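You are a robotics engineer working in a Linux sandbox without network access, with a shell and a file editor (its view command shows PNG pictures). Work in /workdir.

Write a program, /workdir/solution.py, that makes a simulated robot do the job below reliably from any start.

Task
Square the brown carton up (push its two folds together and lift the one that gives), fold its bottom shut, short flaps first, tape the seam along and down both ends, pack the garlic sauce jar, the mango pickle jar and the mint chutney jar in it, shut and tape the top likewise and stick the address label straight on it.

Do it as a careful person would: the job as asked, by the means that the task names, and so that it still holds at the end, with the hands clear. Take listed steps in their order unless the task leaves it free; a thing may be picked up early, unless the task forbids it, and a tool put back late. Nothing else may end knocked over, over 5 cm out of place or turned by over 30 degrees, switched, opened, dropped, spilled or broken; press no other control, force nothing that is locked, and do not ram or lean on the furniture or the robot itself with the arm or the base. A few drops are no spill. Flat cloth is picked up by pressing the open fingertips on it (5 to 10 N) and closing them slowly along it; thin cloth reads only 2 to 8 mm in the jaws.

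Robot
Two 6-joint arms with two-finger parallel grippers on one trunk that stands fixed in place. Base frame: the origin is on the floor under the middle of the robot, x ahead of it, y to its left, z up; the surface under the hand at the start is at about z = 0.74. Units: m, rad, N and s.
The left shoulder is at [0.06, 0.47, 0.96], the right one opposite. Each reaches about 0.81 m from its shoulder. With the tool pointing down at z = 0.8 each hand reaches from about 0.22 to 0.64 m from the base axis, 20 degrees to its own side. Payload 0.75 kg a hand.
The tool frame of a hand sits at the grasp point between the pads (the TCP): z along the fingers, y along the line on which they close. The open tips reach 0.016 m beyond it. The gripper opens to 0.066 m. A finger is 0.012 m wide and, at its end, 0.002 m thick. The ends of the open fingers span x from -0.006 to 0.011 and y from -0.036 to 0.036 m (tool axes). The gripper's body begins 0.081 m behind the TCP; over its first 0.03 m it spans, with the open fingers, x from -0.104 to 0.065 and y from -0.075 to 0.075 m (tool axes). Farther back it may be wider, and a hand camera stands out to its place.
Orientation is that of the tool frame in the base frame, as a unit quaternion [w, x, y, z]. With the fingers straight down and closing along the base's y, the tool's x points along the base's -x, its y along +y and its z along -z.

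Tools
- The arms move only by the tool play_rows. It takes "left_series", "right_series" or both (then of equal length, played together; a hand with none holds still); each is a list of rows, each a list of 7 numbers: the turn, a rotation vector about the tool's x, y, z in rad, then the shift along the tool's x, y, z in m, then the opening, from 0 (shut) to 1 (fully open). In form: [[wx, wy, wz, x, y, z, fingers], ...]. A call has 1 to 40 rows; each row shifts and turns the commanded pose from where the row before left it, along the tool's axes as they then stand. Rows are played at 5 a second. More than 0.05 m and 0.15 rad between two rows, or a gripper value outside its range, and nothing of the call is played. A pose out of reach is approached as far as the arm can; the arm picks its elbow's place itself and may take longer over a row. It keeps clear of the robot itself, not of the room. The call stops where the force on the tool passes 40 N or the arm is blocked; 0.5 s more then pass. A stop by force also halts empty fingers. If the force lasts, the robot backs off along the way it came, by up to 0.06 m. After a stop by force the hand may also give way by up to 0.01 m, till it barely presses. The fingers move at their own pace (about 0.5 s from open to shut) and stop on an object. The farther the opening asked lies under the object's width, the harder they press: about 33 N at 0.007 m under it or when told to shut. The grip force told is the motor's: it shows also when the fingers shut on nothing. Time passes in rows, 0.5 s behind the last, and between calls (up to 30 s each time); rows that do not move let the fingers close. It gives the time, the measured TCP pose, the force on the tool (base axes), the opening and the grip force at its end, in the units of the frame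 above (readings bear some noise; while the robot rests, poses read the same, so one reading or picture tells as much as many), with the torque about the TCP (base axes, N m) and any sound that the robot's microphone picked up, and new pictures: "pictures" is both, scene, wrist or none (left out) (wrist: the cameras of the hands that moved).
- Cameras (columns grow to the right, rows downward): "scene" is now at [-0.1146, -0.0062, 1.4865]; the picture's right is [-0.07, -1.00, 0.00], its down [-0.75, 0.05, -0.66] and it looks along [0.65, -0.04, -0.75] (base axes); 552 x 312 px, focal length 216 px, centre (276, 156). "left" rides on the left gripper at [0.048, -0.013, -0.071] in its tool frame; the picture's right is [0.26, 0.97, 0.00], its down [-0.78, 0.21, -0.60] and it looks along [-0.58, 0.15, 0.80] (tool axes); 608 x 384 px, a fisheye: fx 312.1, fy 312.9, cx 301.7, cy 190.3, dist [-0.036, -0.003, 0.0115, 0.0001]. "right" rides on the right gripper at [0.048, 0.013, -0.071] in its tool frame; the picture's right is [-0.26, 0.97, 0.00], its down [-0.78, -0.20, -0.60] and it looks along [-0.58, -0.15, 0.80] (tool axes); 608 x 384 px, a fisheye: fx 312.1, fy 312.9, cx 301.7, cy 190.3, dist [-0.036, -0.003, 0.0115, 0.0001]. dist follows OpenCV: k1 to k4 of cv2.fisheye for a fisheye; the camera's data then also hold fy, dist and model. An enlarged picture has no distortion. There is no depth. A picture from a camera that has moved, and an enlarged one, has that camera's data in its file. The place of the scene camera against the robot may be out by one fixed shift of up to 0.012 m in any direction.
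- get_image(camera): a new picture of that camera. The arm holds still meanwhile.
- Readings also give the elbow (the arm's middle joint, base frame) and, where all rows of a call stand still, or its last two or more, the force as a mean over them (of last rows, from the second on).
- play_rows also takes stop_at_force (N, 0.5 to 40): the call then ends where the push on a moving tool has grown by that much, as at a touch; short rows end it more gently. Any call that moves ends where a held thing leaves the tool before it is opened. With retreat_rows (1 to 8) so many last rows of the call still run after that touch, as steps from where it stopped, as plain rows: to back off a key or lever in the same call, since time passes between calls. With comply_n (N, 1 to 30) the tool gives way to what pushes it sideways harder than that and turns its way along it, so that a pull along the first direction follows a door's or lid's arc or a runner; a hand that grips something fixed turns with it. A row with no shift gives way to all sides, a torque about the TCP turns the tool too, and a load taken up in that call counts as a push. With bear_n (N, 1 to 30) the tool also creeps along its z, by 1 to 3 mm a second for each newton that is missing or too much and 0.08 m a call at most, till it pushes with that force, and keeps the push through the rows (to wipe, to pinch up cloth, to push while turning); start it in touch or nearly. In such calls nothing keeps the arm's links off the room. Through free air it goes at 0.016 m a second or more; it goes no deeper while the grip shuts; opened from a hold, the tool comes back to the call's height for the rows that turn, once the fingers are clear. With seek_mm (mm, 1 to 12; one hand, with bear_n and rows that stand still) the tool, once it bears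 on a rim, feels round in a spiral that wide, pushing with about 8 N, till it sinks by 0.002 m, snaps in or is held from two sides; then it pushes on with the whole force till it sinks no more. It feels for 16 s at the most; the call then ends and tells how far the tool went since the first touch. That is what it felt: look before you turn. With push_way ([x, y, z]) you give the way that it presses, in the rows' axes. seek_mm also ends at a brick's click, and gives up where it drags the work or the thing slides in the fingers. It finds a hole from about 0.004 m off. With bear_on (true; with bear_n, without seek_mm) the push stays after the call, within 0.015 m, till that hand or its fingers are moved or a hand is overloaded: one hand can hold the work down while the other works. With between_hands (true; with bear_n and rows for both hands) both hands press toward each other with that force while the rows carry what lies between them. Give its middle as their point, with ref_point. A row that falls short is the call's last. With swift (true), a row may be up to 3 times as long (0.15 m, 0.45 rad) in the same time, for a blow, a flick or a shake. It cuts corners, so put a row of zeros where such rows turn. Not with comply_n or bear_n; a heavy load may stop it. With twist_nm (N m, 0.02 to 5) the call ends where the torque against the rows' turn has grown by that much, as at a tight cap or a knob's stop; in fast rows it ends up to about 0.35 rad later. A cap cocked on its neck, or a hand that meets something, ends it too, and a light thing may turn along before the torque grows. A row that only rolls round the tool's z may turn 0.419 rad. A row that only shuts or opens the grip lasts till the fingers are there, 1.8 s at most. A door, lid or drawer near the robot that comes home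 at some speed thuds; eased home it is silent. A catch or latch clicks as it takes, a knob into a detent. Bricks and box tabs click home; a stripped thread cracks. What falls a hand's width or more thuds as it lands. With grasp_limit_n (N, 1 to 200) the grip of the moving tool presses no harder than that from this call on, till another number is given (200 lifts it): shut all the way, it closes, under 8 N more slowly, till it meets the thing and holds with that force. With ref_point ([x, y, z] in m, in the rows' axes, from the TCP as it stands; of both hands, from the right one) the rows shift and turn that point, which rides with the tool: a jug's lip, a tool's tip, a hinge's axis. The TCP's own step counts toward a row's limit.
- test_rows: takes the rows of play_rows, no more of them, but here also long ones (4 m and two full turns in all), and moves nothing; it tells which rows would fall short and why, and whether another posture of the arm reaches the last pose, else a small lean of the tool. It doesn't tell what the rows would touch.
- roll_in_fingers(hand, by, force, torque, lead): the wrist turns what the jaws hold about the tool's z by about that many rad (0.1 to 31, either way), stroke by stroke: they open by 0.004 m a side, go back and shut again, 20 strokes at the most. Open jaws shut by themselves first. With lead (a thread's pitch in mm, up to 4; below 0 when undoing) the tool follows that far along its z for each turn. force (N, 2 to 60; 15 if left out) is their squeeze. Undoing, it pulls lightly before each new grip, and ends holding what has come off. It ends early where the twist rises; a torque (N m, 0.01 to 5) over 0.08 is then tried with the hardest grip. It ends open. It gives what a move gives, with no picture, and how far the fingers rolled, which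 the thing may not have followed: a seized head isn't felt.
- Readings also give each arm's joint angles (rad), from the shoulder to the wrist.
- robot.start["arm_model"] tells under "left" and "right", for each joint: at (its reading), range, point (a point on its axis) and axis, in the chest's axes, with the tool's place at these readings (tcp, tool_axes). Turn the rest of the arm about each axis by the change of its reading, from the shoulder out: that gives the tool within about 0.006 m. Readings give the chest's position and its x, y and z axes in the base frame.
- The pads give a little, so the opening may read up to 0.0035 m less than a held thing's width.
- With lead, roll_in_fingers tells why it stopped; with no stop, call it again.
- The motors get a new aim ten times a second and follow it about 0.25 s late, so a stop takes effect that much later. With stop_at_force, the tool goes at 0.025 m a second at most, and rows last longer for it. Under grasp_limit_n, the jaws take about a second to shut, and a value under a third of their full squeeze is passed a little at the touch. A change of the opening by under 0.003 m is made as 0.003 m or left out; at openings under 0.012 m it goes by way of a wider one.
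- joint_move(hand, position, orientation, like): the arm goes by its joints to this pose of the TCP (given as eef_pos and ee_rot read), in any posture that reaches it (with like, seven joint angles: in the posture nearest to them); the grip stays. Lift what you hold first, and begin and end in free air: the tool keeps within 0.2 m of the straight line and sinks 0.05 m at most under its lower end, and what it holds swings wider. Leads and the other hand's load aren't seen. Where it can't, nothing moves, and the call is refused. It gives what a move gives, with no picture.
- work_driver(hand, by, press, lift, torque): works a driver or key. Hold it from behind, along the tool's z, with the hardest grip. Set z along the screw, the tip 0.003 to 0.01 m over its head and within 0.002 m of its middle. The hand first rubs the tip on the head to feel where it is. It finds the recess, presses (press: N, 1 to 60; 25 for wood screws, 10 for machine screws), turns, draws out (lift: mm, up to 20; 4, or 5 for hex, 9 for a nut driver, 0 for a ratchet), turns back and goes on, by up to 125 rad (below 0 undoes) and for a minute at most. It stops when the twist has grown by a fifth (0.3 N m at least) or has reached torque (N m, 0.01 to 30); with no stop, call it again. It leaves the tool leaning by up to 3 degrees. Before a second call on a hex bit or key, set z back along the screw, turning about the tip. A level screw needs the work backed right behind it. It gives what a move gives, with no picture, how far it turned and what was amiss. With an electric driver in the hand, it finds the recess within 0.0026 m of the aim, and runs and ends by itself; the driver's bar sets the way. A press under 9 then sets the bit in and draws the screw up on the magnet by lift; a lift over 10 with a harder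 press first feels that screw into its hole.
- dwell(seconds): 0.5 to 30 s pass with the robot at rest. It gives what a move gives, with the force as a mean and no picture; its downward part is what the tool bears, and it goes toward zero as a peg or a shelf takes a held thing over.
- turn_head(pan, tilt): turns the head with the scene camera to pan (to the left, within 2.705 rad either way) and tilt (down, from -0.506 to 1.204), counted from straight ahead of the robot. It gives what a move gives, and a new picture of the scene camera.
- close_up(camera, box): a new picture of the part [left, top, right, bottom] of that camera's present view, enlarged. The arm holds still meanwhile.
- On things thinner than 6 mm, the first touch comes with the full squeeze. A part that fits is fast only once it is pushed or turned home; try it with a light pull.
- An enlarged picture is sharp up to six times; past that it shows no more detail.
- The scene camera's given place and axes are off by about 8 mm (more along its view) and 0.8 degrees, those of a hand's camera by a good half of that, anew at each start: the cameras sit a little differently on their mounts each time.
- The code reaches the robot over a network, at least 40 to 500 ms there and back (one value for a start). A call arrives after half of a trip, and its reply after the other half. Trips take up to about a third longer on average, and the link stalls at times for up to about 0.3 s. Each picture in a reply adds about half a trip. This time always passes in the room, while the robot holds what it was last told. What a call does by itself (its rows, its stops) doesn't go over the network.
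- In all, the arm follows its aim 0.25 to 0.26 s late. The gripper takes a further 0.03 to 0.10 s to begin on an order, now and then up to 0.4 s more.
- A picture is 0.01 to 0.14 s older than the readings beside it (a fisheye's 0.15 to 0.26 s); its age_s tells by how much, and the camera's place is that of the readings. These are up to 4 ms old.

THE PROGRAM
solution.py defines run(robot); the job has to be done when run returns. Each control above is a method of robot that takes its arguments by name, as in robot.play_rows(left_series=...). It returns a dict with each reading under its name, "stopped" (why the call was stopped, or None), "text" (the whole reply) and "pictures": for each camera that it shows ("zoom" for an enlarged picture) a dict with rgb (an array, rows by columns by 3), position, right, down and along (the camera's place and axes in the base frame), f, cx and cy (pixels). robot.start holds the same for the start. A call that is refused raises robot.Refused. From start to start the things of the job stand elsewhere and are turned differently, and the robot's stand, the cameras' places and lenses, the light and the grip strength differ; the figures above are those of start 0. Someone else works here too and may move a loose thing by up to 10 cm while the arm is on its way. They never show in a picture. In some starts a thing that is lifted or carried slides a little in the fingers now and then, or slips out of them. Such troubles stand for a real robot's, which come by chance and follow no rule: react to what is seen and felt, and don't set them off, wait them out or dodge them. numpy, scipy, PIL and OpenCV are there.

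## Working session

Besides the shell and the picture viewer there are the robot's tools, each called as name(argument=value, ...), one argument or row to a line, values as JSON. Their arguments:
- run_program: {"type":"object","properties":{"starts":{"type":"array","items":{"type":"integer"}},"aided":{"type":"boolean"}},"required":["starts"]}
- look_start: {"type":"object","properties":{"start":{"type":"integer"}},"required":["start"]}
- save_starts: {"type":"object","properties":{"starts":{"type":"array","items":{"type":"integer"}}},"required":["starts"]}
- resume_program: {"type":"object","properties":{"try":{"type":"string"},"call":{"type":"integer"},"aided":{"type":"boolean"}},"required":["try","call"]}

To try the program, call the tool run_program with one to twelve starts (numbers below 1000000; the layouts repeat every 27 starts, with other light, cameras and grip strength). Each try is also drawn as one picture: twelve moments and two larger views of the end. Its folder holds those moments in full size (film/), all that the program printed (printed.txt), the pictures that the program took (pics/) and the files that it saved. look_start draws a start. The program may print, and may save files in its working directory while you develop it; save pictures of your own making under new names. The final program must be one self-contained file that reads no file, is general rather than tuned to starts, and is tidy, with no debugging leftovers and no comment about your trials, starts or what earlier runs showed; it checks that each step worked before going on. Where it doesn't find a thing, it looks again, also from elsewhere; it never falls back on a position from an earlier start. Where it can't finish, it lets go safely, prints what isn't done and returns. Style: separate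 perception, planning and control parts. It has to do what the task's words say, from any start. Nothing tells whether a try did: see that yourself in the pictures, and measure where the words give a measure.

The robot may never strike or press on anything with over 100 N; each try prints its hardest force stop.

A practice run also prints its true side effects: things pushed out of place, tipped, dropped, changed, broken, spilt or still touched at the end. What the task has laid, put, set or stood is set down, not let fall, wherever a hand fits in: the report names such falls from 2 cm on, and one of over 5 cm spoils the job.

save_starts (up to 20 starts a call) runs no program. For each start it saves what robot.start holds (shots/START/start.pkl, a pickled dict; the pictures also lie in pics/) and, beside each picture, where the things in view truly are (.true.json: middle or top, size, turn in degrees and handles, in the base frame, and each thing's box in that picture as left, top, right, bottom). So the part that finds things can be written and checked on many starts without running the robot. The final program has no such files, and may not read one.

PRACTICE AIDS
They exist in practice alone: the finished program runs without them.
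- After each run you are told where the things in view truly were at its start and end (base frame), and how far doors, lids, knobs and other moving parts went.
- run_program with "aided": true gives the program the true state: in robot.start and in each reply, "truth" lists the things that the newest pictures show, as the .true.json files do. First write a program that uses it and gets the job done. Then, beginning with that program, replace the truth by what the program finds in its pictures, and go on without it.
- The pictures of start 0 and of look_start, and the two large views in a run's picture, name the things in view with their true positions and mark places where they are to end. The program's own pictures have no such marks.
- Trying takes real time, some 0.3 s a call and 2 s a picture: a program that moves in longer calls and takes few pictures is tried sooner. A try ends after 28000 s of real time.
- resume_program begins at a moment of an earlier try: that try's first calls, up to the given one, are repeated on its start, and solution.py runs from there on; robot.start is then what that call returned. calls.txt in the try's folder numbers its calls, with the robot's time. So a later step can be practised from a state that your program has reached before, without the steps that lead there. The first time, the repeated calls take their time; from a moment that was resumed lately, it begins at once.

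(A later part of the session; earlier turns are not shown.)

View /workdir/tmp/end096.png

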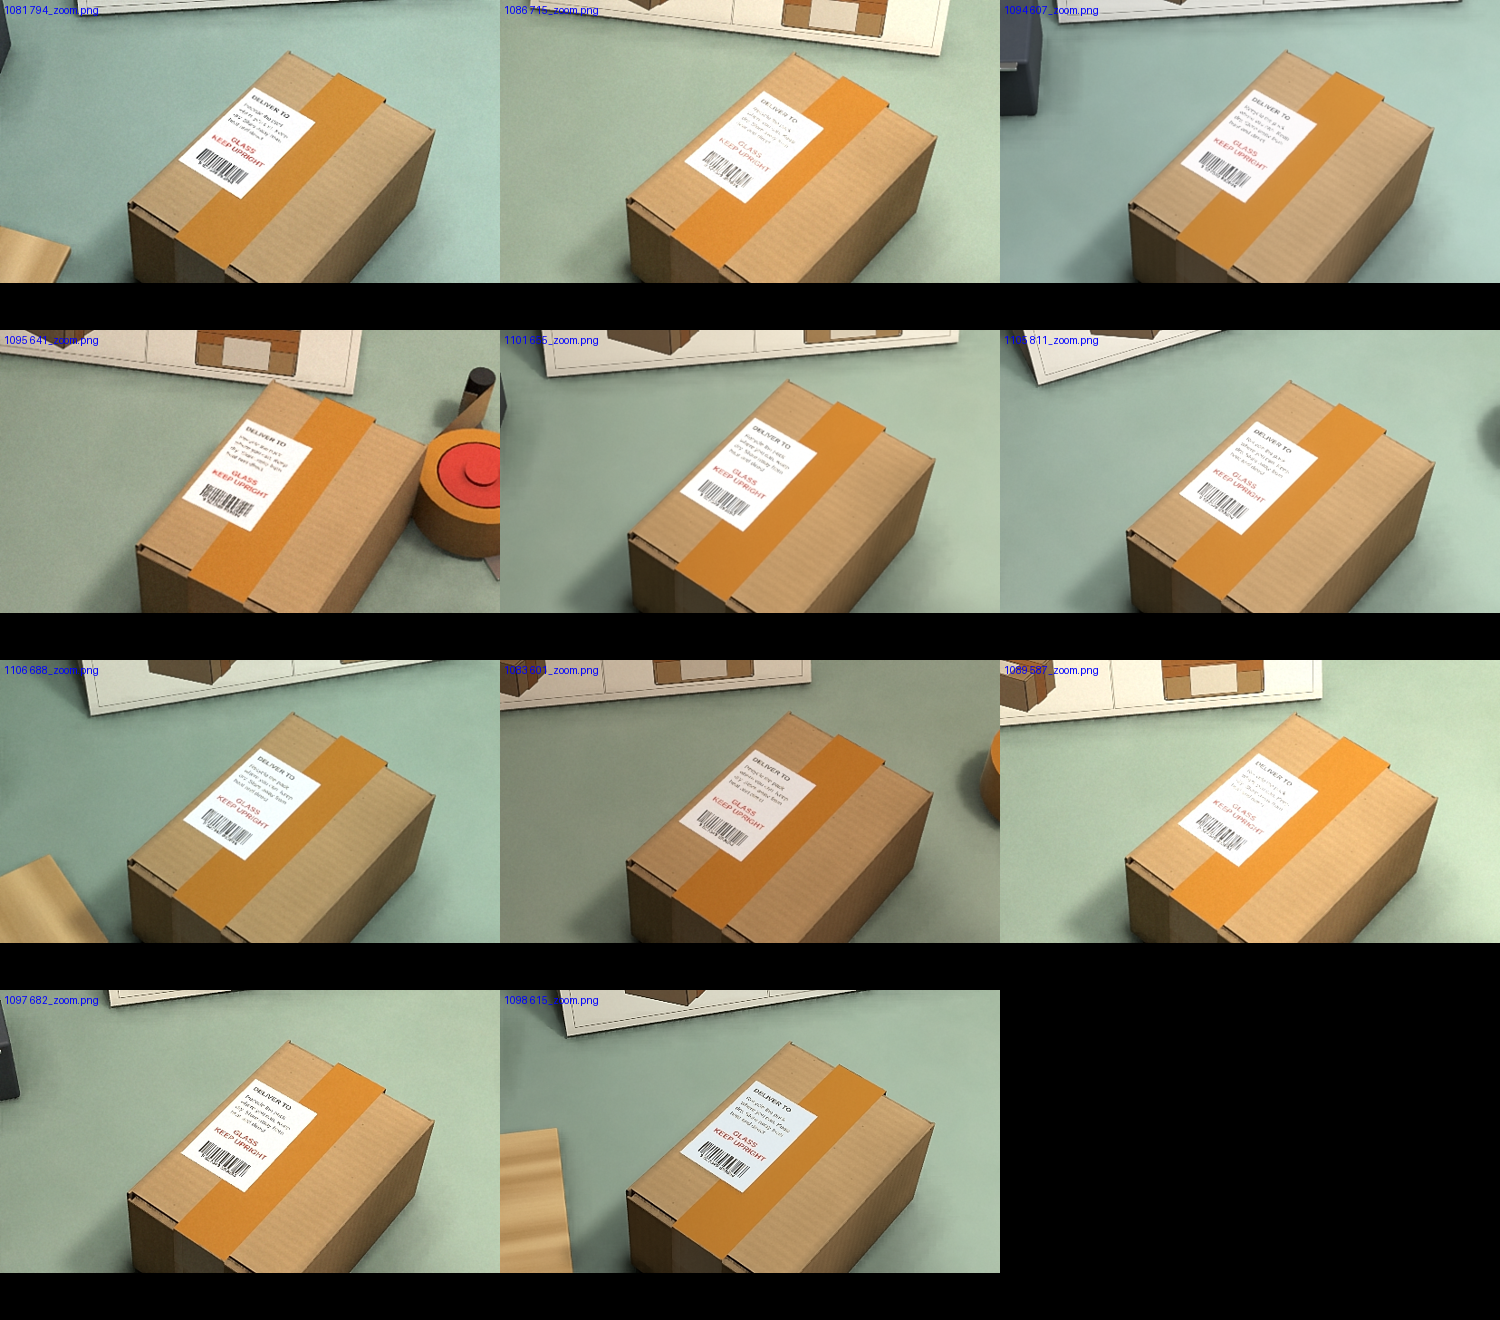

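```bash
cd /workdir; grep -h -c "" runs/09[3-5]_*/log.txt | wc -l; grep "STOPPED\|REFUSED" runs/08[5-9]_*/log.txt runs/09[0-5]_*/log.txt | grep -v "left the tool" | cut -c1-220 | tail -40; echo; grep "has slipped" runs/08[5-9]_*/log.txt runs/09[0-5]_*/log.txt | cut -c1-200
```

```text
36
runs/085_start217/log.txt: 490   786 STOPPED stopped in row 3 (right hand): the force on the tool passed its limit at 40 N (the readings are from after the stop); the commanded pose is now the measured one
runs/085_start219/log.txt: 302   542 STOPPED stopped in row 1 (right hand): the arm was blocked; the commanded pose is now the measured one
runs/085_start242/log.txt: 132   267 STOPPED stopped in row 5 (left hand): the force on the tool passed its limit at 40 N (the readings are from after the stop); the commanded pose is now the measured one
runs/086_start218/log.txt:  98   197 STOPPED stopped in row 4 (left hand): the force on the tool passed its limit at 40 N (the readings are from after the stop); the commanded pose is now the measured one
runs/086_start218/log.txt: 122   233 STOPPED stopped in row 4 (left hand): the force on the tool passed its limit at 40 N (the readings are from after the stop); the commanded pose is now the measured one
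runs/086_start218/log.txt: 194   362 STOPPED stopped in row 4 (left hand): the force on the tool passed its limit at 40 N (the readings are from after the stop); the commanded pose is now the measured one
runs/086_start223/log.txt: 322   728 STOPPED stopped in row 26 (left hand): the force on the tool passed its limit at 40 N (the readings are from after the stop); the commanded pose is now the measured one
runs/088_start216/log.txt: 156   300 STOPPED stopped in row 2 (right hand): the arm was blocked; the commanded pose is now the measured one
runs/089_start248/log.txt: 198   345       STOPPED stopped in row 12 (right hand): the force on the tool passed its limit at 40 N (the readings are from after the stop); the commanded pose is now the measured one
runs/089_start251/log.txt: 147   271   STOPPED stopped in row 29 (right hand): the force on the tool passed its limit at 40 N (the readings are from after the stop); the commanded pose is now the measured one
runs/089_start251/log.txt: 154   279   STOPPED stopped in row 2 (left hand): the force on the tool passed its limit at 40 N (the readings are from after the stop); the commanded pose is now the measured one
runs/089_start251/log.txt: 160   284     STOPPED stopped in row 4 (left hand): the force on the tool passed its limit at 40 N (the readings are from after the stop); the commanded pose is now the measured one
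runs/089_start251/log.txt: 167   292   STOPPED stopped in row 3 (right hand): the force on the tool passed its limit at 40 N (the readings are from after the stop); the commanded pose is now the measured one
runs/089_start251/log.txt: 174   300   STOPPED stopped in row 2 (right hand): the force on the tool passed its limit at 42 N (the readings are from after the stop); the commanded pose is now the measured one
runs/089_start261/log.txt: 284   491     STOPPED stopped in row 4 (right hand): the arm was blocked (hand on something outside); the commanded pose is now the measured one
runs/089_start262/log.txt: 142   268   STOPPED stopped in row 29 (right hand): the force on the tool passed its limit at 40 N (the readings are from after the stop); the commanded pose is now the measured one
runs/089_start262/log.txt: 148   274     STOPPED stopped in row 4 (left hand): the force on the tool passed its limit at 40 N (the readings are from after the stop); the commanded pose is now the measured one
runs/089_start262/log.txt: 154   280     STOPPED stopped in row 4 (left hand): the force on the tool passed its limit at 40 N (the readings are from after the stop); the commanded pose is now the measured one
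runs/089_start262/log.txt: 160   285     STOPPED stopped in row 4 (left hand): the force on the tool passed its limit at 40 N (the readings are from after the stop); the commanded pose is now the measured one
runs/089_start262/log.txt: 166   290     STOPPED stopped in row 4 (left hand): the force on the tool passed its limit at 40 N (the readings are from after the stop); the commanded pose is now the measured one
runs/089_start262/log.txt: 172   295     STOPPED stopped in row 3 (left hand): the force on the tool passed its limit at 40 N (the readings are from after the stop); the commanded pose is now the measured one
runs/093_start295/log.txt: 262   483 STOPPED stopped in row 24 (left hand): the force on the tool passed its limit at 40 N (the readings are from after the stop); the commanded pose is now the measured one
runs/094_start278/log.txt: 449   888 REFUSED joint_move it found no way there; nothing moved
runs/094_start278/log.txt: 466   915 REFUSED joint_move it found no way there; nothing moved
runs/094_start278/log.txt: 486   945 REFUSED joint_move it found no way there; nothing moved
runs/094_start278/log.txt: 506   974 REFUSED joint_move it found no way there; nothing moved
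runs/094_start278/log.txt: 526  1004 REFUSED joint_move it found no way there; nothing moved
runs/094_start306/log.txt: 447   993   STOPPED stopped in row 20 (left hand): the arm was blocked; the commanded pose is now the measured one

runs/085_start242/log.txt: 648  1250 PRINT Trouble in taping the bottom: the tape gun has slipped out of the right hand
runs/086_start217/log.txt: 339   705 PRINT Trouble in taping the bottom: the tape gun has slipped out of the right hand
runs/086_start223/log.txt: 553  1219 PRINT Trouble in taping the top: the tape gun has slipped out of the right hand
runs/093_start272/log.txt: 301   582 PRINT Trouble in taping the bottom: the tape gun has slipped out of the right hand
runs/093_start288/log.txt: 258   548 PRINT Trouble in taping the bottom: the tape gun has slipped out of the right hand
runs/094_start300/log.txt: 546  1053 PRINT Trouble in taping the top: the tape gun has slipped out of the right hand
runs/094_start304/log.txt: 548  1033 PRINT Trouble in taping the top: the tape gun has slipped out of the right hand
runs/094_start314/log.txt: 550  1130 PRINT Trouble in packing the jars: the garlic sauce jar has slipped out of the right hand
runs/095_start304/log.txt: 194   366 PRINT Trouble in taping the bottom: the tape gun has slipped out of the right hand
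runs/095_start309/log.txt: 306   581 PRINT Trouble in packing the jars: the garlic sauce jar has slipped out of the right hand
```

```bash
cd /workdir && grep -h "find_grip" runs/09[3-5]_*/log.txt | sed -E 's/.*TRUE //' | awk '{print $1,$2,$3,$5}' | sort -k4 -n | awk '{printf "%s; ", $0} END {print ""}'; echo; tail -50 runs/096_start1106/calls.txt | tr '\n' ';'; echo; sed -n 655,773p src/d_plan.py
```

```text
(-42 -16 -9) 34.4; (-38 -20 -3) 35.1; (-43 -20 -10) 35.2; (-39 -18 -7) 35.5; (-43 -20 -17) 35.7; (-46 -13 -14) 35.8; (-40 -18 -8) 35.9; (-34 -18 -6) 36.0; (-40 -19 -15) 36.1; (-41 -19 -16) 36.2; (-39 -20 -1) 36.4; (-42 -13 -4) 36.4; (-42 -13 -8) 36.4; (-42 -19 -19) 36.5; (-39 -20 -1) 36.7; (-41 -14 -7) 36.8; (-43 -14 -6) 37.0; (-41 -17 -6) 37.1; (-39 -21 -0) 37.4; (-41 -21 -11) 37.4; (-44 -18 -10) 37.6; (-39 -19 -10) 37.7; (-40 -17 -10) 37.7; (-43 -20 -8) 37.8; (-44 -16 -12) 37.8; (-38 -19 -0) 37.9; (-40 -19 -0) 37.9; (-42 -14 -11) 37.9; (-44 -13 -4) 37.9; (-45 -17 -10) 38.1; (-38 -20 -11) 38.3; (-39 -16 -9) 38.3; (-42 -15 -10) 38.3; (-38 -20 -9) 38.4; (-38 -13 -11) 38.5; (-37 -19 -4) 38.6; (-38 -19 -2) 38.6; (-41 -19 -11) 38.6; (-38 -19 -10) 38.8; (-46 -22 -2) 38.8; (-37 -18 -8) 39.0; (-41 -20 -9) 39.0; (-50 -19 -11) 39.0; (-36 -19 -0) 39.3; (-39 -20 -2) 39.3; (-43 -15 -10) 39.3; (-42 -21 -5) 39.5; (-44 -17 -12) 39.5; (-43 -17 -7) 39.6; (-44 -19 -17) 39.6; (-49 -21 -4) 39.8; (-37 -20 -5) 39.9; (-46 -19 -17) 39.9; (-40 -20 -7) 40.5; (-48 -15 -14) 40.9; (-43 -19 -10) 41.2; (-41 -21 -1) 41.4; (-44 -13 -10) 41.5; (-44 -19 -16) 41.5; (-39 -19 -15) 41.6; (-40 -19 -9) 43.7; (-39 -21 -1) 45.0; (-52 -13 -11) 47.3; (-45 -13 -11) 47.9; (-47 -16 -13) 47.9; (-47 -20 -3) 47.9; (-47 -25 -5) 47.9; (-44 -15 -16) 48.0; (-43 -18 -8) 48.1; (-48 -20 -10) 48.1; (-45 -14 -11) 48.2; (-46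 -15 -16) 48.3; (-48 -13 -10) 48.3; (-43 -17 -9) 48.5; (-50 -16 -8) 48.5; (-44 -26 -4) 48.7; (-44 -13 -9) 48.8; (-45 -19 -8) 48.9; (-40 -18 -17) 49.0; (-43 -16 -9) 49.0; (-45 -17 -18) 49.0; (-46 -16 -15) 49.0; (-42 -16 -15) 49.1; (-44 -18 -7) 49.1; (-46 -26 -3) 49.1; (-49 -18 -7) 49.1; (-42 -21 -3) 49.2; (-44 -16 -6) 49.2; (-43 -17 -8) 49.3; (-44 -16 -14) 49.3; (-43 -16 -14) 49.4; (-43 -16 -15) 49.4; (-44 -20 -8) 49.4; (-41 -16 -15) 49.5; (-41 -16 -14) 49.7; (-37 -26 -3) 49.8; (-42 -18 -6) 49.8; (-40 -16 -14) 49.9; (-43 -26 -3) 49.9; (-44 -17 -6) 49.9; (-38 -24 -2) 50.0; (-46 -8 -4) 50.0; (-40 -26 -3) 50.1; (-42 -16 -7) 50.1; (-46 -9 -3) 50.8; (-44 -8 -3) 51.1; (-45 -9 -1) 51.1; (-43 -8 -2) 51.2; (-43 -9 -3) 51.2; (-40 -18 -4) 51.4; (-43 -8 -1) 51.6; (-43 -8 -2) 51.6; (-43 -9 -2) 51.6; (-42 -9 -2) 51.7; (-43 -8 -1) 51.8; (-43 -8 -2) 51.8; (-43 -8 -1) 51.9; (-47 -17 -3) 52.2; (-45 -8 -1) 52.3; (-43 -26 2) 52.5; (-39 -18 -1) 53.0; (-46 -13 -2) 53.6; 

581 1166.6 s play_rows;582 1167.9 s play_rows;583 1169.3 s play_rows;584 1170.6 s play_rows;585 1171.9 s play_rows;586 1172.1 s close_up;587 1173.7 s play_rows;588 1174.8 s play_rows;589 1176.3 s play_rows;590 1178.3 s play_rows;591 1181.2 s play_rows;592 1181.4 s close_up;593 1183.7 s play_rows;594 1184.6 s joint_move;595 1185.7 s play_rows;596 1187.8 s play_rows;597 1193.3 s play_rows;598 1193.5 s close_up;599 1194.0 s close_up;600 1195.5 s play_rows;601 1196.5 s joint_move;602 1197.4 s play_rows;603 1206.3 s play_rows;604 1206.5 s close_up;605 1206.9 s close_up;606 1213.3 s play_rows;607 1214.6 s play_rows;608 1216.0 s play_rows;609 1217.4 s play_rows;610 1217.6 s close_up;611 1218.7 s play_rows;612 1220.1 s play_rows;613 1221.6 s play_rows;614 1222.9 s play_rows;615 1224.2 s play_rows;616 1226.1 s play_rows;617 1229.3 s play_rows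;618 1230.7 s play_rows;619 1233.0 s play_rows;620 1235.1 s play_rows;621 1236.4 s play_rows;622 1237.7 s play_rows;623 1239.6 s play_rows;624 1241.1 s play_rows;625 1246.9 s play_rows;626 1249.0 s play_rows;627 1250.3 s play_rows;628 1252.0 s play_rows;629 1255.2 s play_rows;630 1255.3 s close_up;
                    found.append((2 * np.hypot(dx, dy) + 0.005 * abs(turn) + 5 * max(0.025 - room, 0), state.but(K=shifted(state.K, middle))))
    return sorted(found, key=lambda place: place[0])


def best_place(places, merit, enough, most=40):
    """The first of these places that has enough merit, else the best of those tried; and its merit. Places next to poor ones are passed over."""
    tried, best = [], (-1.0, 0.0, None)
    for cost, carton in places:
        if any(value < enough - 0.15 and apart(carton.K, other.K)[0] < 0.02 and apart(carton.K, other.K)[1] < 0.15 for value, _, other in tried):
            continue
        tried.append((merit(carton), cost, carton))
        best = max(tried, key=lambda t: min(t[0], enough) - 0.2 * t[1] - (t[0] <= 0))
        if tried[-1][0] >= enough or len(tried) >= (most if best[0] > 0.5 * enough else 3 * most):
            break
    return best[2], best[0]


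def path_merit(path, blocks):
    """1 if the carton passes these blocks with room to spare, under 0 if it comes against them."""
    needed = min(path[0].room(blocks) - 0.003, 0.003)
    return min((min(carton.room(blocks) for carton in path[1:]) - needed) / 0.007, 1.0)


def plan_move(carton, goal, blocks):
    """The ways of the hands that bring the carton to a goal: sliding it, or rolling it up on to its far end."""
    path = carton.path_to(goal, 0 if carton.stands() or carton.flat() else -90)
    merit = path_merit(path, blocks)
    if merit <= 0:
        raise Trouble("something is in the carton's way")
    if carton.slides():
        ways = plan_sliding(path, blocks)
    else:
        flaps, asides = ((8 + NEAR, 8 + FAR), (0.0, 0.04, 0.08)) if carton.stands() else ((4 + NEAR,), (0.0,))
        ways = [best_way(plan_pinch(path, flaps, asides, blocks), "move the carton")]
    for way in ways:
        way.merit = min(way.merit, merit)
    return ways


class Station:
    """Where a kind of work on the carton goes well (x, y, yaw), the plans that it takes, and how far the carton may jut over the table's edge."""

    def __init__(self, wish, plans, enough, overhang, upright=True):
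        self.wish, self.plans, self.enough, self.overhang, self.upright = wish, plans, enough, overhang, upright

    def merit(self, carton, blocks, edge=0.0):
        """How well the work can be done on the carton where it is."""
        if carton.stands() != self.upright or carton.corners()[..., 0].min() < edge - self.overhang - 0.012:
            return -1.0
        carton = carton.but(square=90.0) if self.upright else carton
        return merit_of(*(functools.partial(plan, carton, blocks) for plan in self.plans))

    def place(self, carton, blocks, edge):
        """The state to bring the carton to, and its merit."""
        roll = 0 if carton.stands() else -90 if carton.flat() else 180

        def merit(goal):
            work = self.merit(goal.upright(), blocks)
            return work if work <= 0 else min(work, 2 * merit_of(lambda: plan_move(carton, goal, blocks)))

        return best_place(places_round(carton, self.wish, roll, blocks, edge, self.overhang), merit, self.enough)


def plan_raising(carton, blocks):
    """A way for standing the carton up after it has been squared where it lies."""
    tube = carton.but(square=86.0, K=shifted(carton.K, 0.015 * carton.K[:3, 0])).rested()
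    return plan_pinch(tube.path_to(tube.placed(FOLDING.wish, FOLDING.wish[2], 180), -90), (4 + NEAR,), (0.0,), blocks[:1])[:1]


def plan_laying(carton, blocks):
    """Ways for laying the carton on its side, wherever there will be room for it."""
    return plan_roll(carton.path_to(carton.placed(LYING, LYING[2], -90), -90), blocks[:1])


LYING = (0.43, -0.14, -60)
SQUARING = Station((0.455, -0.11, -77), (plan_squaring, plan_raising), 0.3, 0.0, upright=False)
FOLDING = Station((0.375, -0.06, -92), (plan_shorts, plan_hooks, plan_longs), 0.24, -0.005)
TAPING = Station((0.397, -0.133, -43.5), [lambda carton, blocks, plan=plan, droop=droop: plan(carton, drooped(GUN_GRIP, droop), blocks)
                                          for plan, droop in ((plan_stroke, 14), (plan_stroke, 0), (plan_taping, 7))], 0.45, 0.055)
TURNING = Station((0.41, -0.125, -47), (plan_laying,), 0.33, 0.055)
PACKING = Station((0.41, -0.18, -75), (plan_packing,), 0.5, 0.01)


def plan_turning(carton, blocks, edge):
    """The state to lay the carton on its side in, so that it can then be stood on its other end."""
    def merit(goal):
        path, upright = carton.path_to(goal, -90), goal.placed(PACKING.wish, PACKING.wish[2], 180)
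        room = path_merit(path, blocks)
        return room if room <= 0 else min(room, merit_of(lambda: plan_roll(path, blocks), lambda: plan_move(goal, upright, blocks[:1])))

    goal, value = best_place(places_round(carton, LYING, -90, blocks, edge, 0.02), merit, 0.25, 10)
    if value <= 0:
        raise Trouble("there is no room to turn the carton over")
    return goal


def plan_views(hand, mount, target, blocks, other, rng, count=8):
    """Postures, as unlike each other as can be, in which a hand's camera looks at a target; in an order that is quick to pass."""
    found = []
    for _ in range(5000):
        look = rot(Z, rng.uniform(0, 360)) @ lean(X, rng.uniform(0, 55))
        along = unit(look + rng.normal(size=3) * 0.1)
        camera = pose(target - look * rng.uniform(0.24, 0.36), rot(along, rng.uniform(0, 360)) @ axes(along, x=X + 0.01 * Y))
        for q in postures(hand, camera @ np.linalg.inv(mount)):
            if ease(q) > 0.15:
                balls = arm_balls(hand, q, 1.0)
                if min(room_gap(balls, blocks), own_gap(hand, balls), ball_gap(balls, other)) > 0.06:
                    found.append(q)
        if len(found) >= 150:
            break
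    if len(found) < count:
        raise Trouble(f"the {hand} hand finds no room to look at the carton")
    found, picked = np.array(found), [0]
    while len(picked) < count:
        picked.append(np.linalg.norm((found[:, None] - found[picked]) * [3, 3, 2, 1, 1.5, 0.6], axis=2).min(axis=1).argmax())
    views, left = [postures(hand, HOME[hand])[0]], list(found[picked])
    while left:
        views.append(left.pop(int(np.argmin([np.abs(q - views[-1]).sum() for q in left]))))
    return views[1:]
```

```bash
cd /workdir && cat src/c_space.py; sed -n 95,219p src/a_geometry.py; cat dry.py
```

```text
from a_geometry import *

# ======================================================================
# Planning: free space
# ======================================================================

TABLE = 0.74
STRETCHED = 0.55  # The elbow's angle below which the joints' friction reads like a hard push.
HOME = {"left": pose([0.25, 0.42, 1.08], axes(lean(X, 10), x=-X)), "right": pose([0.25, -0.42, 1.08], axes(lean(X, 10), x=-X))}


class Block:
    """A box that the arms keep clear of."""

    def __init__(self, T, size):
        self.T, self.half = T, np.asarray(size, float) / 2

    def distance(self, points):
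        d = np.abs((points - self.T[:3, 3]) @ self.T[:3, :3]) - self.half
        return np.linalg.norm(np.maximum(d, 0), axis=1) + np.minimum(d.max(axis=1), 0)


class Post(Block):
    """An upright cylinder that the arms keep clear of."""

    def __init__(self, foot, radius, height):
        super().__init__(pose(foot + Z * height / 2, np.eye(3)), [2 * radius, 2 * radius, height])

    def distance(self, points):
        p = points - self.T[:3, 3]
        d = np.column_stack([np.hypot(p[:, 0], p[:, 1]), np.abs(p[:, 2])]) - self.half[1:]
        return np.linalg.norm(np.maximum(d, 0), axis=1) + np.minimum(d.max(axis=1), 0)


def standing(middle, yaw, size):
    """A block that stands on the table."""
    return Block(pose([middle[0], middle[1], TABLE + size[2] / 2], rot(Z, yaw)), size)


PLATFORM = Block(pose([-0.125, 0, 0.7], np.eye(3)), [0.6, 1.24, 0.28])
TABLE_TOP = Block(pose([0.7, 0, TABLE - 0.1], np.eye(3)), [1.1, 3.0, 0.2])

FINGER_BALLS = np.array([[0.0, 0.001, 0.010, 0.006], [0.0, 0.005, -0.006, 0.011], [0.0, 0.017, -0.064, 0.016]]
                        + [[s * x, y, z, 0.012] for s in (-1, 1) for x, y, z in ((0.009, 0.012, -0.027), (0.016, 0.017, -0.05))])
HAND_BALLS = np.array([[0, y, -0.088, 0.02] for y in (-0.04, -0.013, 0.013, 0.04)]
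                      + [[x, y, -0.087, 0.013] for x in (-0.009, 0.009) for y in (-0.064, 0.064)]
                      + [[0.052, y, -0.081, 0.013] for y in (-0.013, 0.013)]
                      + [[x, y, z, 0.015] for x, z in ((-0.094, -0.11), (-0.075, -0.121)) for y in (-0.009, 0.009)]
                      + [[-0.045, 0, -0.128, 0.016], [-0.005, 0, -0.118, 0.028], [0, 0, -0.16, 0.032], [0, 0, -0.2, 0.04]])
FINGERS = 2 * len(FINGER_BALLS)


def hand_balls(T, opening, load=None):
    """Balls (x, y, z, radius) that fill a hand at this pose, the fingers first, and what it holds."""
    finger = FINGER_BALLS + [0, opening * JAW / 2, 0, 0]
    balls = np.vstack([finger, finger * [1, -1, 1, 1], HAND_BALLS] + ([] if load is None else [load]))
    return np.column_stack([apply(T, balls[:, :3]), balls[:, 3]])


def arm_balls(hand, q, opening, load=None):
    elbow, wrist, T = links(hand, q)
    t = np.linspace(0, 1, 7)[:, None]
    line = np.vstack([wrist + t[1:] * (elbow - wrist), elbow + t[1:5] * (SHOULDER[hand] - elbow)])
    return np.vstack([hand_balls(T, opening, load), np.column_stack([line, np.full(len(line), 0.038)])])


def room_gap(balls, blocks):
    return min((float((b.distance(balls[:, :3]) - balls[:, 3]).min()) for b in blocks), default=1.0)


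def ball_gap(a, b):
    return float((np.linalg.norm(a[:, None, :3] - b[:, :3], axis=2) - a[:, 3:] - b[:, 3]).min())


def own_gap(hand, balls):
    """How far a hand and its load are from the platform and from the foot and upper part of their own arm."""
    foot = np.array([[*(SHOULDER[hand] - k * Z), r] for k, r in ((0, 0.06), (0.07, 0.08))])
    return min(room_gap(balls, [PLATFORM]), ball_gap(balls[:-10], np.vstack([foot, balls[-3:]])))


def ease(q):
    """How far a posture is from the arm's limits, in rad: joint ends, full stretch and a straight wrist."""
    return min((q - JOINT_LOW).min(), (JOINT_HIGH - q).min(), (q[2] - STRETCHED) * 0.7, abs(q[4]) * 0.7)


def joint_path(hand, q, poses, margin=0.09, jump=1.2):
    """The unbroken joint path that leads on from q through a list of poses, or None."""
    path = [q]
    for T in poses:
        q = inverse(hand, T, path[-1])
        if not within_limits(q, margin) or np.abs(q - path[-1]).max() > jump:
            return None
        path.append(q)
    return path


def joint_paths(hand, poses):
    """The joint paths through a list of poses, one for each way of the wrist."""
    return list(filter(None, (joint_path(hand, q, poses[1:]) for q in postures(hand, poses[0]) if within_limits(q))))


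def between(a, b, step=0.08):
    n = int(np.abs((b - a) * [1.5, 1.5, 1, 0.6, 0.6, 0.4]).max() / step) + 2
    return [a + (b - a) * t for t in np.linspace(0, 1, n)]


def find_route(start, goal, gap, wanted=0.03):
    """Joint angles to pass on the way to a goal so that gap(q) stays near what is wanted or what the ends allow."""
    ends = [(q, min(gap(q), wanted)) for q in (start, goal)]

    def free(a, b):
        for q in between(a, b):
            needed = min(wanted, *(g + 0.03 * np.abs(q - e).max() for e, g in ends)) - 0.004
            if gap(q) < needed:
                return False
        return True

    if free(start, goal):
        return [goal]
    rng = np.random.default_rng(0)
    trees = [[[start]], [[goal]]]
    for turn in range(600):
        grown, other = trees[turn % 2], trees[1 - turn % 2]
        mix = rng.uniform()
        q = start * mix + goal * (1 - mix) + [0, -0.3, -0.1, 0, 0, 0] + rng.normal(size=6) * (0.2 + turn / 600)
        q = np.clip(q, np.maximum(JOINT_LOW + 0.1, [-9, -9, STRETCHED + 0.25, -9, -9, -9]), JOINT_HIGH - 0.1)
        branch = min(grown, key=lambda b: np.abs(b[-1] - q).sum() + 0.5 * len(b))
        if gap(q) < wanted or not free(branch[-1], q):
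            continue
        grown.append(branch + [q])
        for rest in sorted(other, key=lambda b: np.abs(b[-1] - q).sum() + 0.5 * len(b))[:2]:
            if free(q, rest[-1]):
                route = grown[-1] + rest[::-1]
                return (route if turn % 2 == 0 else route[::-1])[1:]
    raise Trouble("there is no free way for the arm")
    return pose(np.asarray(point) - R @ np.asarray(spot, float), R)


def apply(T, p):
    return np.asarray(p, float) @ T[:3, :3].T + T[:3, 3]


def shifted(T, d):
    return pose(T[:3, 3] + d, T[:3, :3])


def turned(T, R, about):
    return pose(about + R @ (T[:3, 3] - about), R @ T[:3, :3])


def blend(A, B, t):
    turn = rot_log(A[:3, :3].T @ B[:3, :3])
    return pose(A[:3, 3] + (B[:3, 3] - A[:3, 3]) * t, A[:3, :3] @ rot_exp(turn * t))


def apart(A, B):
    """Distance and angle between two poses."""
    return np.linalg.norm(B[:3, 3] - A[:3, 3]), np.linalg.norm(rot_log(A[:3, :3].T @ B[:3, :3]))


def alike(A, B, times=1.0):
    """Whether two poses are within a centimetre and a tenth of a radian of each other, or so many times that."""
    distance, angle = apart(A, B)
    return distance < 0.01 * times and angle < 0.1 * times


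# ======================================================================
# Arm model
# ======================================================================

SHOULDER = {"left": np.array([0.06, 0.47, 0.96]), "right": np.array([0.06, -0.47, 0.96])}
MIRROR = {"left": -1.0, "right": 1.0}
UPPER_ARM, FOREARM, HAND_LENGTH, ELBOW_SET = 0.3059, 0.300, 0.1997, np.arctan2(0.06, 0.3)
JOINT_LOW = np.array([-3.054, -1.815, 0.035, -3.054, -1.8326, -3.054])
JOINT_HIGH = np.array([3.054, 1.2217, 3.106, 3.054, 2.199, 3.054])
JOINT_STIFFNESS = np.array([300.0, 350.0, 380.0, 90.0, 90.0, 15.0])
JAW = 0.066
TIP = 0.016


def _rz(a):
    c, s = np.cos(a), np.sin(a)
    return np.array([[c, -s, 0], [s, c, 0], [0, 0, 1]])


def _ry(a):
    c, s = np.cos(a), np.sin(a)
    return np.array([[c, 0, s], [0, 1, 0], [-s, 0, c]])


def links(hand, q):
    """Elbow, wrist and tool pose at the joint angles q."""
    m = MIRROR[hand]
    waist = _rz(m * q[0])
    elbow = SHOULDER[hand] + waist @ _ry(q[1] + ELBOW_SET)[:, 2] * UPPER_ARM
    fore = waist @ _ry(q[1] + q[2])
    wrist = elbow + fore[:, 2] * FOREARM
    R = fore @ _rz(m * q[3]) @ _ry(q[4]) @ _rz(m * q[5])
    return elbow, wrist, pose(wrist + R[:, 2] * HAND_LENGTH, R)


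def forward(hand, q):
    return links(hand, q)[2]


def postures(hand, T):
    """The joint angles that reach a pose: wrist bent forward first, then backward."""
    m = MIRROR[hand]
    d = T[:3, 3] - T[:3, 2] * HAND_LENGTH - SHOULDER[hand]
    reach = np.linalg.norm(d)
    if not 0.12 < reach < UPPER_ARM + FOREARM - 0.002:
        return []
    waist, pitch = np.arctan2(d[1], d[0]), np.arctan2(np.hypot(d[0], d[1]), d[2])
    upper = pitch - np.arccos((UPPER_ARM**2 + reach**2 - FOREARM**2) / (2 * UPPER_ARM * reach))
    fore = pitch + np.arccos((FOREARM**2 + reach**2 - UPPER_ARM**2) / (2 * FOREARM * reach))
    M = (_rz(waist) @ _ry(fore)).T @ T[:3, :3]
    return [np.array([m * waist, upper - ELBOW_SET, fore - upper + ELBOW_SET,
                      m * np.arctan2(s * M[1, 2], s * M[0, 2]), s * np.arccos(np.clip(M[2, 2], -1, 1)),
                      m * np.arctan2(s * M[2, 1], -s * M[2, 0])]) for s in (1, -1)]


def inverse(hand, T, near):
    """The joint angles for a pose that follow on from the angles near, or None."""
    found = postures(hand, T)
    for q in found:
        q[[3, 5]] += 2 * np.pi * np.round((near - q)[[3, 5]] / (2 * np.pi))
    return min(found, key=lambda q: np.abs(q - near).sum(), default=None)


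def drawn_in(hand, T, most=0.02):
    """A pose that is just out of reach, drawn toward the shoulder till it is in reach."""
    d = T[:3, 3] - T[:3, 2] * HAND_LENGTH - SHOULDER[hand]
    return shifted(T, -unit(d) * np.clip(np.linalg.norm(d) - (UPPER_ARM + FOREARM - 0.003), 0, most))


def within_limits(q, margin=0.09):
    return q is not None and (q > JOINT_LOW + margin).all() and (q < JOINT_HIGH - margin).all()


def joint_lag(hand, q):
    """How far the soft joints rest from their command: the sag, and half the friction band."""
    m = MIRROR[hand]
    elbow, wrist, T = links(hand, q)
    out = _rz(m * q[0])[:, 0]
    upper, fore, tool = (elbow - SHOULDER[hand]) @ out, (wrist - elbow) @ out, T[:3, 2] @ out
    frame = _rz(m * q[0]) @ _ry(q[1] + q[2])
    weight = np.cross(T[:3, 2], -Z)
    sag = [0.0, 2 + 66 * upper + 42 * fore + 4 * tool, 4.0,
           6 * m * weight @ frame[:, 2], 6 * weight @ (frame @ _rz(m * q[3]))[:, 1], 0.0]
    band = [3.0, 10.4 + 28 * upper + 15.7 * fore, 7.5, 3.3, 4.6, 3.4]
    return np.array(sag) * 1e-3, np.array(band) * 1e-3


def jacobian(hand, q, spot=(0, 0, 0)):
    """How a spot of the tool shifts (first three rows) and the tool turns with each joint."""
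    T, columns = forward(hand, q), []
    for d in np.eye(6) * 1e-5:
        U = forward(hand, q + d)
        columns.append(np.r_[apply(U, spot) - apply(T, spot), rot_log(U[:3, :3] @ T[:3, :3].T)])
    return np.column_stack(columns) / 1e-5
"""Kinematic dry run with believed perception: python3 dry.py LAYOUT.."""
import sys,os,json,pickle,time
import wrap
from wrap import *
class Fake:
    class Refused(Exception):pass
    def __init__(s,n):
        s.start=pickle.load(open(f'/workdir/shots/{n}/start.pkl','rb'));s.t=0
        s.th={t['name']:t for c in('left','right','scene') for t in json.load(open(f'/workdir/shots/{n}/pics/000_{c}.true.json'))['things']}
        for k in range(102,113):
            if k%27==n and os.path.exists(f'/workdir/runs/081_start{k}/cal.pkl'):s.th={**pickle.load(open(f'/workdir/runs/081_start{k}/cal.pkl','rb'))['truth'],**s.th}
        import glob
        for d in sorted(glob.glob('/workdir/runs/0[89][569]*_start*')+glob.glob('/workdir/runs/09*_start*')):
            if int(d.split('start')[1])%27==n and os.path.exists(d+'/replies.pkl'):
                with open(d+'/replies.pkl','rb') as f:
                    for _ in range(8):
                        r=pickle.load(f)[3]
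                        if not isinstance(r,str):s.th={**{t['name']:t for t in r.get('truth',[])},**s.th}
                break
        s.th.setdefault('carton leaflet',dict(name='carton leaflet',centre=[0.8,-0.1,0],yaw=-90))
        if 'red tape gun' not in s.th:print('no gun');s.th['red tape gun']=dict(name='red tape gun',centre=[0.477,-0.486,0],yaw=10)
        s.q={h:np.array(s.start[h+'_joint angles'])[[0,1,3,4,5,6]] for h in HANDS};s.g={h:1 for h in HANDS}
        s.T={h:forward(h,s.q[h]) for h in HANDS};s.m=dict(s.q)
    def reply(s,**k):
        r=dict(time_s=round(s.t,1),stopped=None,text='heard: rip',pictures={})
        for h in HANDS:
            T=forward(h,s.m[h]);x,y,z,w=Rotation.from_matrix(T[:3,:3]).as_quat()
            r.update({h+'_eef_pos':list(T[:3,3]),h+'_ee_rot':[w,x,y,z],h+'_finger_gap':max(s.g[h]*JAW,G.width.get(h,0)),h+'_joint angles':list(np.insert(s.m[h],2,0))})
        r.update(k);return r
    def play_rows(s,left_series=None,right_series=None,**k):
        for h,rows in zip(HANDS,(left_series,right_series)):
            for r in rows or []:
                assert len(rows)<=40 and np.linalg.norm(r[:3])<=0.15 and np.linalg.norm(r[3:6])<=0.05 and 0<=r[6]<=1,r
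                s.T[h]=s.T[h]@pose(r[3:6],rot_exp(r[:3]));q=inverse(h,s.T[h],s.q[h])
                if not within_limits(q,0):log('LIMIT',h,q);continue
                if np.abs(q-s.q[h]).max()>0.7:log('JUMP',h,s.q[h],q)
                s.q[h]=q;s.g[h]=r[6];sag,band=joint_lag(h,q);s.m[h]=np.clip(s.m[h],q+sag-band,q+sag+band)
                if r[6]>0.1:G.width[h]=0
        s.t+=0.2*len(left_series or right_series)+0.9
        return s.reply()
    def joint_move(s,hand,position,orientation,like=None):
        w,x,y,z=orientation;s.T[hand]=pose(position,Rotation.from_quat([x,y,z,w]).as_matrix());s.q[hand]=inverse(hand,s.T[hand],np.array(like)[[0,1,3,4,5,6]]);s.t+=0.9;return s.reply()
    def dwell(s,seconds):s.t+=seconds;return s.reply()
G.width={};G.save=False
def look_round(s):
    s.home();th=G.robot.r.th;t=s.table;P=lambda n,z,dy=0:pose([*th[n]['centre'][:2],z],rot(Z,th[n]['yaw']+dy))
    t.edge=pickle.load(open('/workdir/tmp/edges.pkl','rb'))[G.n][0] if os.path.exists('/workdir/tmp/edges.pkl') else 0.25
    t.gun=s.gun_place=P('red tape gun',GUN_HEIGHT);t.label=P('address label',TABLE+LABEL_HEIGHT,90);t.board=P('preserves board',TABLE)
    t.leaflet=P('carton leaflet',TABLE,90);t.leaflet=t.leaflet@pose([-0.088,0,0],np.eye(3))
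    t.jars={n:np.array(th[n]['centre'])-0.033*Z for n in LIDS}
    K=true_carton(list(th.values()))[0];t.carton=lying_flat(K[:3,3],yaw_of(K[:3,0]));log(desc(t.carton),t.edge,short(t.leaflet),yaw_of(t.leaflet[:3,0]),yaw_of(t.label[:3,0]))
    s.eyes.look=lambda *a:None
    class Cal:mount=lambda s,h:None
    s.eyes.calibration=Cal()
Job.look_round=look_round
Table.find_grip=lambda s,g:drooped(g,8)
Table.seam_is_taped=lambda s:True
def push(s,key,feel,times=1.0,shift=(0,0)):
    goal,p=s.at(key,*shift);s.arms.trace(right=s.arms.bearing('right',[goal],p*times,s.spot),speed=0.04);s.depths.append(0.0);return True
Roller.push=push
def find_carton(s,*a):s.perhaps=();log('carton',desc(s.carton))
Table.find_carton=find_carton;Table.carton_is_still=lambda s:True
Table.find_jar=Table.find_gun=Table.find_label=lambda *a:0.0
Table.label_at=lambda *a:None;Table.jar_stands=lambda *a:True;Table.confirm_label=lambda *a:None
_g=Arms.grasp
def grasp(s,hand,name,least,most,*a,**k):G.width[hand]=(least+most)/2;return _g(s,hand,name,least,most,*a,**k)
Arms.grasp=grasp
Job.lift_fold=lambda s,tube:(20,0.048)
if __name__=='__main__':
    for n in map(int,sys.argv[1:]):
        os.makedirs(f'/workdir/tmp/dry{n}',exist_ok=True);os.chdir(f'/workdir/tmp/dry{n}');G.out=open('log.txt','w');G.n=n;G.step=0;G.order=-1;G.depth=0;print('layout',n);run(Fake(n),{'until':99})
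```

```bash
cd /workdir && grep -B12 -A12 "STOPPED.*blocked" runs/094_start306/log.txt | cut -c1-200; echo ------; grep -B8 -A10 "STOPPED.*limit" runs/093_start295/log.txt | cut -c1-200; echo -----; grep -c " hop" runs/09[3-5]_*/log.txt | tr '\n' ' '; grep "POSTURE OFF" runs/09[3-5]_*/log.txt | cut -c1-220; echo; grep -B7 -A1 "has slipped" runs/09[4-5]_*/log.txt | cut -c1-220 | head -70
```

```text
 430   947 find_carton (373 -61 792) y-92.7 sq90 stands up[-5, 45, 1, 44] lo[90, 90, 90, 90] | TRUE (366 -65 792) y-93.2 z[ 0.   -0.02  1.  ] sq90 bt1 rt42 
 430   947 > bring FOLDING
 430   947 > hook_longs
 430   947   > start l:(1,36):0.88 r:(1,42,20):1.00
 438   968   trace l(-2 1 1) g34 r(-3 -3 -1) g33 | (4 -6 -0) y-93.1 z[-0. -0.  1.] sq90 bt1 fb90 lb90 lt44 rb90 rt42 
 439   972   trace l(2 8 19) g13 r(-6 6 15) g14 | (4 -8 -0) y-94.7 z[0. 0. 1.] sq90 bt1 fb90 ft33 lb90 lt85 rb90 rt84 
 440   975   trace l(3 6 19) g14 r(-4 -3 0) g26 | (4 -13 -0) y-96.7 z[-0.  0.  1.] sq90 bt1 fb90 ft31 lb90 lt85 rb90 rt84 
 441   976   grasp right carton gap 0.0040 miss (-1 4 3) 
 442   979   trace l(-0 2 2) g36 r(-5 -2 2) g4 | (3 -14 -0) y-96.1 z[0.   0.01 1.  ] sq90 bb90 bt1 fb90 ft35 lt85 rb90 rt84 
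 442   979   > start l:(-1,40):0.67
 445   987   trace l(-0 -3 -2) g40 r(-5 -2 2) g4 | (3 -13 -0) y-95.9 z[-0.  0.  1.] sq90 bt1 fb90 ft36 lb90 lt85 rb90 rt85 
 446   988   grasp left carton gap 0.0024 miss (-2 -1 -1) 
 447   993   STOPPED stopped in row 20 (left hand): the arm was blocked; the commanded pose is now the measured one
 449   996 PRINT Trouble in folding the top shut: stopped in row 20 (left hand): the arm was blocked
 449   996 > recover
 449   996   > withdraw left right
 455  1008   find_gun None (450 -458 769) y-9.2 moved 4.9 | TRUE (442 -463 769) y-10.0 tilt0 
 456  1008   find_carton (369 -68 792) y-105.2 sq90 stands up[42, 84, 31, 88] lo[90, 90, 90, 90] | TRUE (363 -73 792) y-105.4 z[ 0. -0.  1.] sq91 bt30 ft41 rb90 rt86 
 456  1008 > fold_longs
 456  1008   > start l:(1,35,15):0.98 r:(1,35,15):1.00
 461  1022   trace l(4 -3 4) g0 r(0 4 2) g0 | (6 -5 -0) y-105.4 z[0.   0.01 1.  ] sq90 bb90 bt50 fb90 ft57 lt87 rb90 rt88 
 462  1024   trace l(1 2 8) g0 r(-2 2 7) g0 | (6 -5 -0) y-105.4 z[-0.   -0.01  1.  ] sq90 bb90 bt88 fb90 ft90 lb90 lt90 rt90 
 463  1026   trace l(0 2 0) g0 r(1 -0 -0) g0 | (6 -5 -0) y-105.4 z[0.   0.01 1.  ] sq90 bb90 bt42 fb90 ft45 lt87 rb90 rt87 
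 465  1031 find_carton (369 -69 792) y-104.9 sq91 stands up[46, 84, 45, 88] lo[90, 90, 90, 90] | TRUE (363 -73 792) y-105.4 z[0. 0. 1.] sq90 bt42 ft45 rb90 rt87 
 465  1031 == taping the top
------
 240   431   heard snap
 242   437 lay_strip (3, 3) 
 242   437 > lay_gun (471 -436 769)
 250   454   find_gun right (496 -431 769) y10.5 moved 27.4 | TRUE (482 -437 769) y9.0 tilt0 
 252   461 find_carton (384 -137 861) y-43.2 sq91 stands up[84, 86, 81, 82] lo[0, 0, 0, 0] | TRUE (382 -140 860) y-44.2 z[-0. -0. -1.] sq90 bb90 fb90 ft1 lb90 rb90 
 253   461 find_tape [1 1 1 1 1 1 1 1 1 1 1] [1 1 1] 
 253   461 == turning the carton over
 253   461 > start l:(195,10):0.20 r:(45,0,1):1.00
 262   483 STOPPED stopped in row 24 (left hand): the force on the tool passed its limit at 40 N (the readings are from after the stop); the commanded pose is now the measured one
 264   484 PRINT Trouble in turning the carton over: stopped in row 24 (left hand): the force on the tool passed its limit at 40 N (the readings are from after the stop)
 264   484 > recover
 264   484   > withdraw left right
 270   494   find_jar garlic sauce jar None (342 298 749) moved 0.3 | TRUE (345 298 782) y-52.0 tilt0 
 271   494   find_jar mango pickle jar None (392 236 749) moved 0.0 | TRUE (394 235 782) y-52.0 tilt0 
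 272   494   find_jar mint chutney jar None (442 174 749) moved 0.2 | TRUE (443 172 782) y-52.0 tilt0 
 273   494   find_gun None (488 -433 769) y10.2 moved 8.3 | TRUE (482 -437 769) y9.0 tilt0 
 274   494   find_carton (381 -131 861) y-64.0 sq91 stands up[90, 90, 90, 90] lo[0, 0, 0, 0] | TRUE (379 -134 861) y-64.7 z[ 0.   -0.01 -1.  ] sq90 bb90 fb90 lb90 rb90 
 274   494 > start l:(195,10):0.80 r:(45,0,1):1.00
 279   512 find_carton (409 -147 814) y-67.2 sq91 lies up[90, 90, 90, 90] lo[0, 0, 0, 0] | TRUE (409 -150 813) y-68.0 z[-0.93 -0.37 -0.01] sq90 bt1 fb90 
-----
runs/093_start271/log.txt:0 runs/093_start272/log.txt:0 runs/093_start276/log.txt:1 runs/093_start278/log.txt:0 runs/093_start285/log.txt:0 runs/093_start286/log.txt:0 runs/093_start288/log.txt:1 runs/093_start290/log.txt:0 runs/093_start291/log.txt:1 runs/093_start293/log.txt:0 runs/093_start294/log.txt:0 runs/093_start295/log.txt:1 runs/094_start272/log.txt:0 runs/094_start278/log.txt:3 runs/094_start286/log.txt:1 runs/094_start290/log.txt:0 runs/094_start294/log.txt:0 runs/094_start297/log.txt:1 runs/094_start300/log.txt:1 runs/094_start301/log.txt:1 runs/094_start304/log.txt:0 runs/094_start306/log.txt:0 runs/094_start309/log.txt:1 runs/094_start314/log.txt:0 runs/095_start278/log.txt:0 runs/095_start297/log.txt:0 runs/095_start304/log.txt:0 runs/095_start309/log.txt:0 runs/095_start326/log.txt:1 runs/095_start329/log.txt:0 runs/095_start334/log.txt:0 runs/095_start335/log.txt:0 runs/095_start337/log.txt:0 runs/095_start342/log.txt:2 runs/095_start343/log.txt:0 runs/095_start346/log.txt:1 
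runs/094_start300/log.txt- 534  1032     find_carton (388 -134 792) y-42.8 sq91 stands up[46, 89, 40, 82] lo[90, 90, 90, 90] | TRUE (385 -138 791) y-43.7 z[0.   0.01 1.  ] sq90 bb90 bt41 ft42 lt86 rt86 
runs/094_start300/log.txt- 534  1032 > take_gun
runs/094_start300/log.txt- 534  1032   > start r:0:0.95
runs/094_start300/log.txt- 539  1044   find_gun right (458 -386 769) y-11.2 moved 0.3 | TRUE (451 -391 769) y-13.0 tilt0 
runs/094_start300/log.txt- 542  1047   find_gun right (457 -385 769) y-10.7 moved 1.1 | TRUE (451 -391 769) y-13.0 tilt0 
runs/094_start300/log.txt- 544  1050   grasp right tape gun gap 0.0218 miss (2 -0 -0) 
runs/094_start300/log.txt- 545  1052   STOPPED stopped in row 5 (right hand): the held thing left the tool; the commanded pose is now the measured one
runs/094_start300/log.txt: 546  1053 PRINT Trouble in taping the top: the tape gun has slipped out of the right hand
runs/094_start300/log.txt- 546  1053 > recover
--
runs/094_start304/log.txt- 535  1011 > take_gun
runs/094_start304/log.txt- 535  1011   > start r:0:0.67
runs/094_start304/log.txt- 538  1021   find_gun right (445 -352 769) y7.3 moved 5.2 | TRUE (454 -353 769) y6.0 tilt0 
runs/094_start304/log.txt- 543  1028   settle right FAILED miss (2 3 1) 
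runs/094_start304/log.txt- 544  1028   find_gun right (444 -352 769) y7.5 moved 0.6 | TRUE (454 -353 769) y6.0 tilt0 
runs/094_start304/log.txt- 546  1030   grasp right tape gun gap 0.0221 miss (0 -0 -0) 
runs/094_start304/log.txt- 547  1032   STOPPED stopped in row 6 (right hand): the held thing left the tool; the commanded pose is now the measured one
runs/094_start304/log.txt: 548  1033 PRINT Trouble in taping the top: the tape gun has slipped out of the right hand
runs/094_start304/log.txt- 548  1033 > recover
--
runs/094_start314/log.txt- 535  1102   jar_stands True (309 0 740) | TRUE (308 -1 773) y-115.0 tilt0 
runs/094_start314/log.txt- 537  1108 > take_jar right garlic sauce jar 24
runs/094_start314/log.txt- 537  1108   > start r:180:1.00
runs/094_start314/log.txt- 542  1118   find_jar garlic sauce jar right (309 -2 740) moved 1.7 | TRUE (308 -1 773) y-115.0 tilt0 
runs/094_start314/log.txt- 546  1123   find_jar garlic sauce jar right (309 -1 740) moved 0.4 | TRUE (308 -1 773) y-115.0 tilt0 
runs/094_start314/log.txt- 548  1126   grasp right garlic sauce jar gap 0.0416 miss (1 0 1) 
runs/094_start314/log.txt- 549  1129   STOPPED stopped in row 5 (right hand): the held thing left the tool; the commanded pose is now the measured one
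runs/094_start314/log.txt: 550  1130 PRINT Trouble in packing the jars: the garlic sauce jar has slipped out of the right hand
runs/094_start314/log.txt- 550  1130 > recover
--
runs/095_start304/log.txt- 182   346     find_carton (400 -134 861) y-42.9 sq90 stands up[41, 89, 41, 82] lo[0, 0, 0, 0] | TRUE (409 -137 861) y-43.6 z[ 0.   -0.01 -1.  ] sq90 bb42 fb41 lb86 rb86 
runs/095_start304/log.txt- 182   346 > take_gun
runs/095_start304/log.txt- 182   346   > start r:0:0.87
runs/095_start304/log.txt- 184   354   find_gun right (412 -362 769) y5.9 moved 3.0 | TRUE (423 -365 769) y4.0 tilt0 
runs/095_start304/log.txt- 190   360   find_gun right (413 -363 769) y5.2 moved 1.2 | TRUE (423 -365 769) y4.0 tilt0 
runs/095_start304/log.txt- 192   363   grasp right tape gun gap 0.0221 miss (-1 -2 -1) 
runs/095_start304/log.txt- 193   365   STOPPED stopped in row 6 (right hand): the held thing left the tool; the commanded pose is now the measured one
runs/095_start304/log.txt: 194   366 PRINT Trouble in taping the bottom: the tape gun has slipped out of the right hand
runs/095_start304/log.txt- 194   366 > recover
--
runs/095_start309/log.txt- 290   558   > start r:240:0.73
runs/095_start309/log.txt- 295   567   find_jar garlic sauce jar right (355 77 749) moved 2.3 | TRUE (355 78 782) y95.0 tilt0 
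runs/095_start309/log.txt- 301   573   find_jar garlic sauce jar right (355 77 749) moved 0.5 | TRUE (355 78 782) y95.0 tilt0 
runs/095_start309/log.txt- 303   576   grasp right garlic sauce jar gap 0.0390 miss (1 1 2) 
runs/095_start309/log.txt- 304   578 > start r:(16,array([0.3744,-0.1891,0.7437]),0.012:2.20
runs/095_start309/log.txt- 305   580   STOPPED stopped in row 5 (right hand): the held thing left the tool; the commanded pose is now the measured one
runs/095_start309/log.txt- 305   580   heard thud
runs/095_start309/log.txt: 306   581 PRINT Trouble in packing the jars: the garlic sauce jar has slipped out of the right hand
runs/095_start309/log.txt- 306   581 > recover
```

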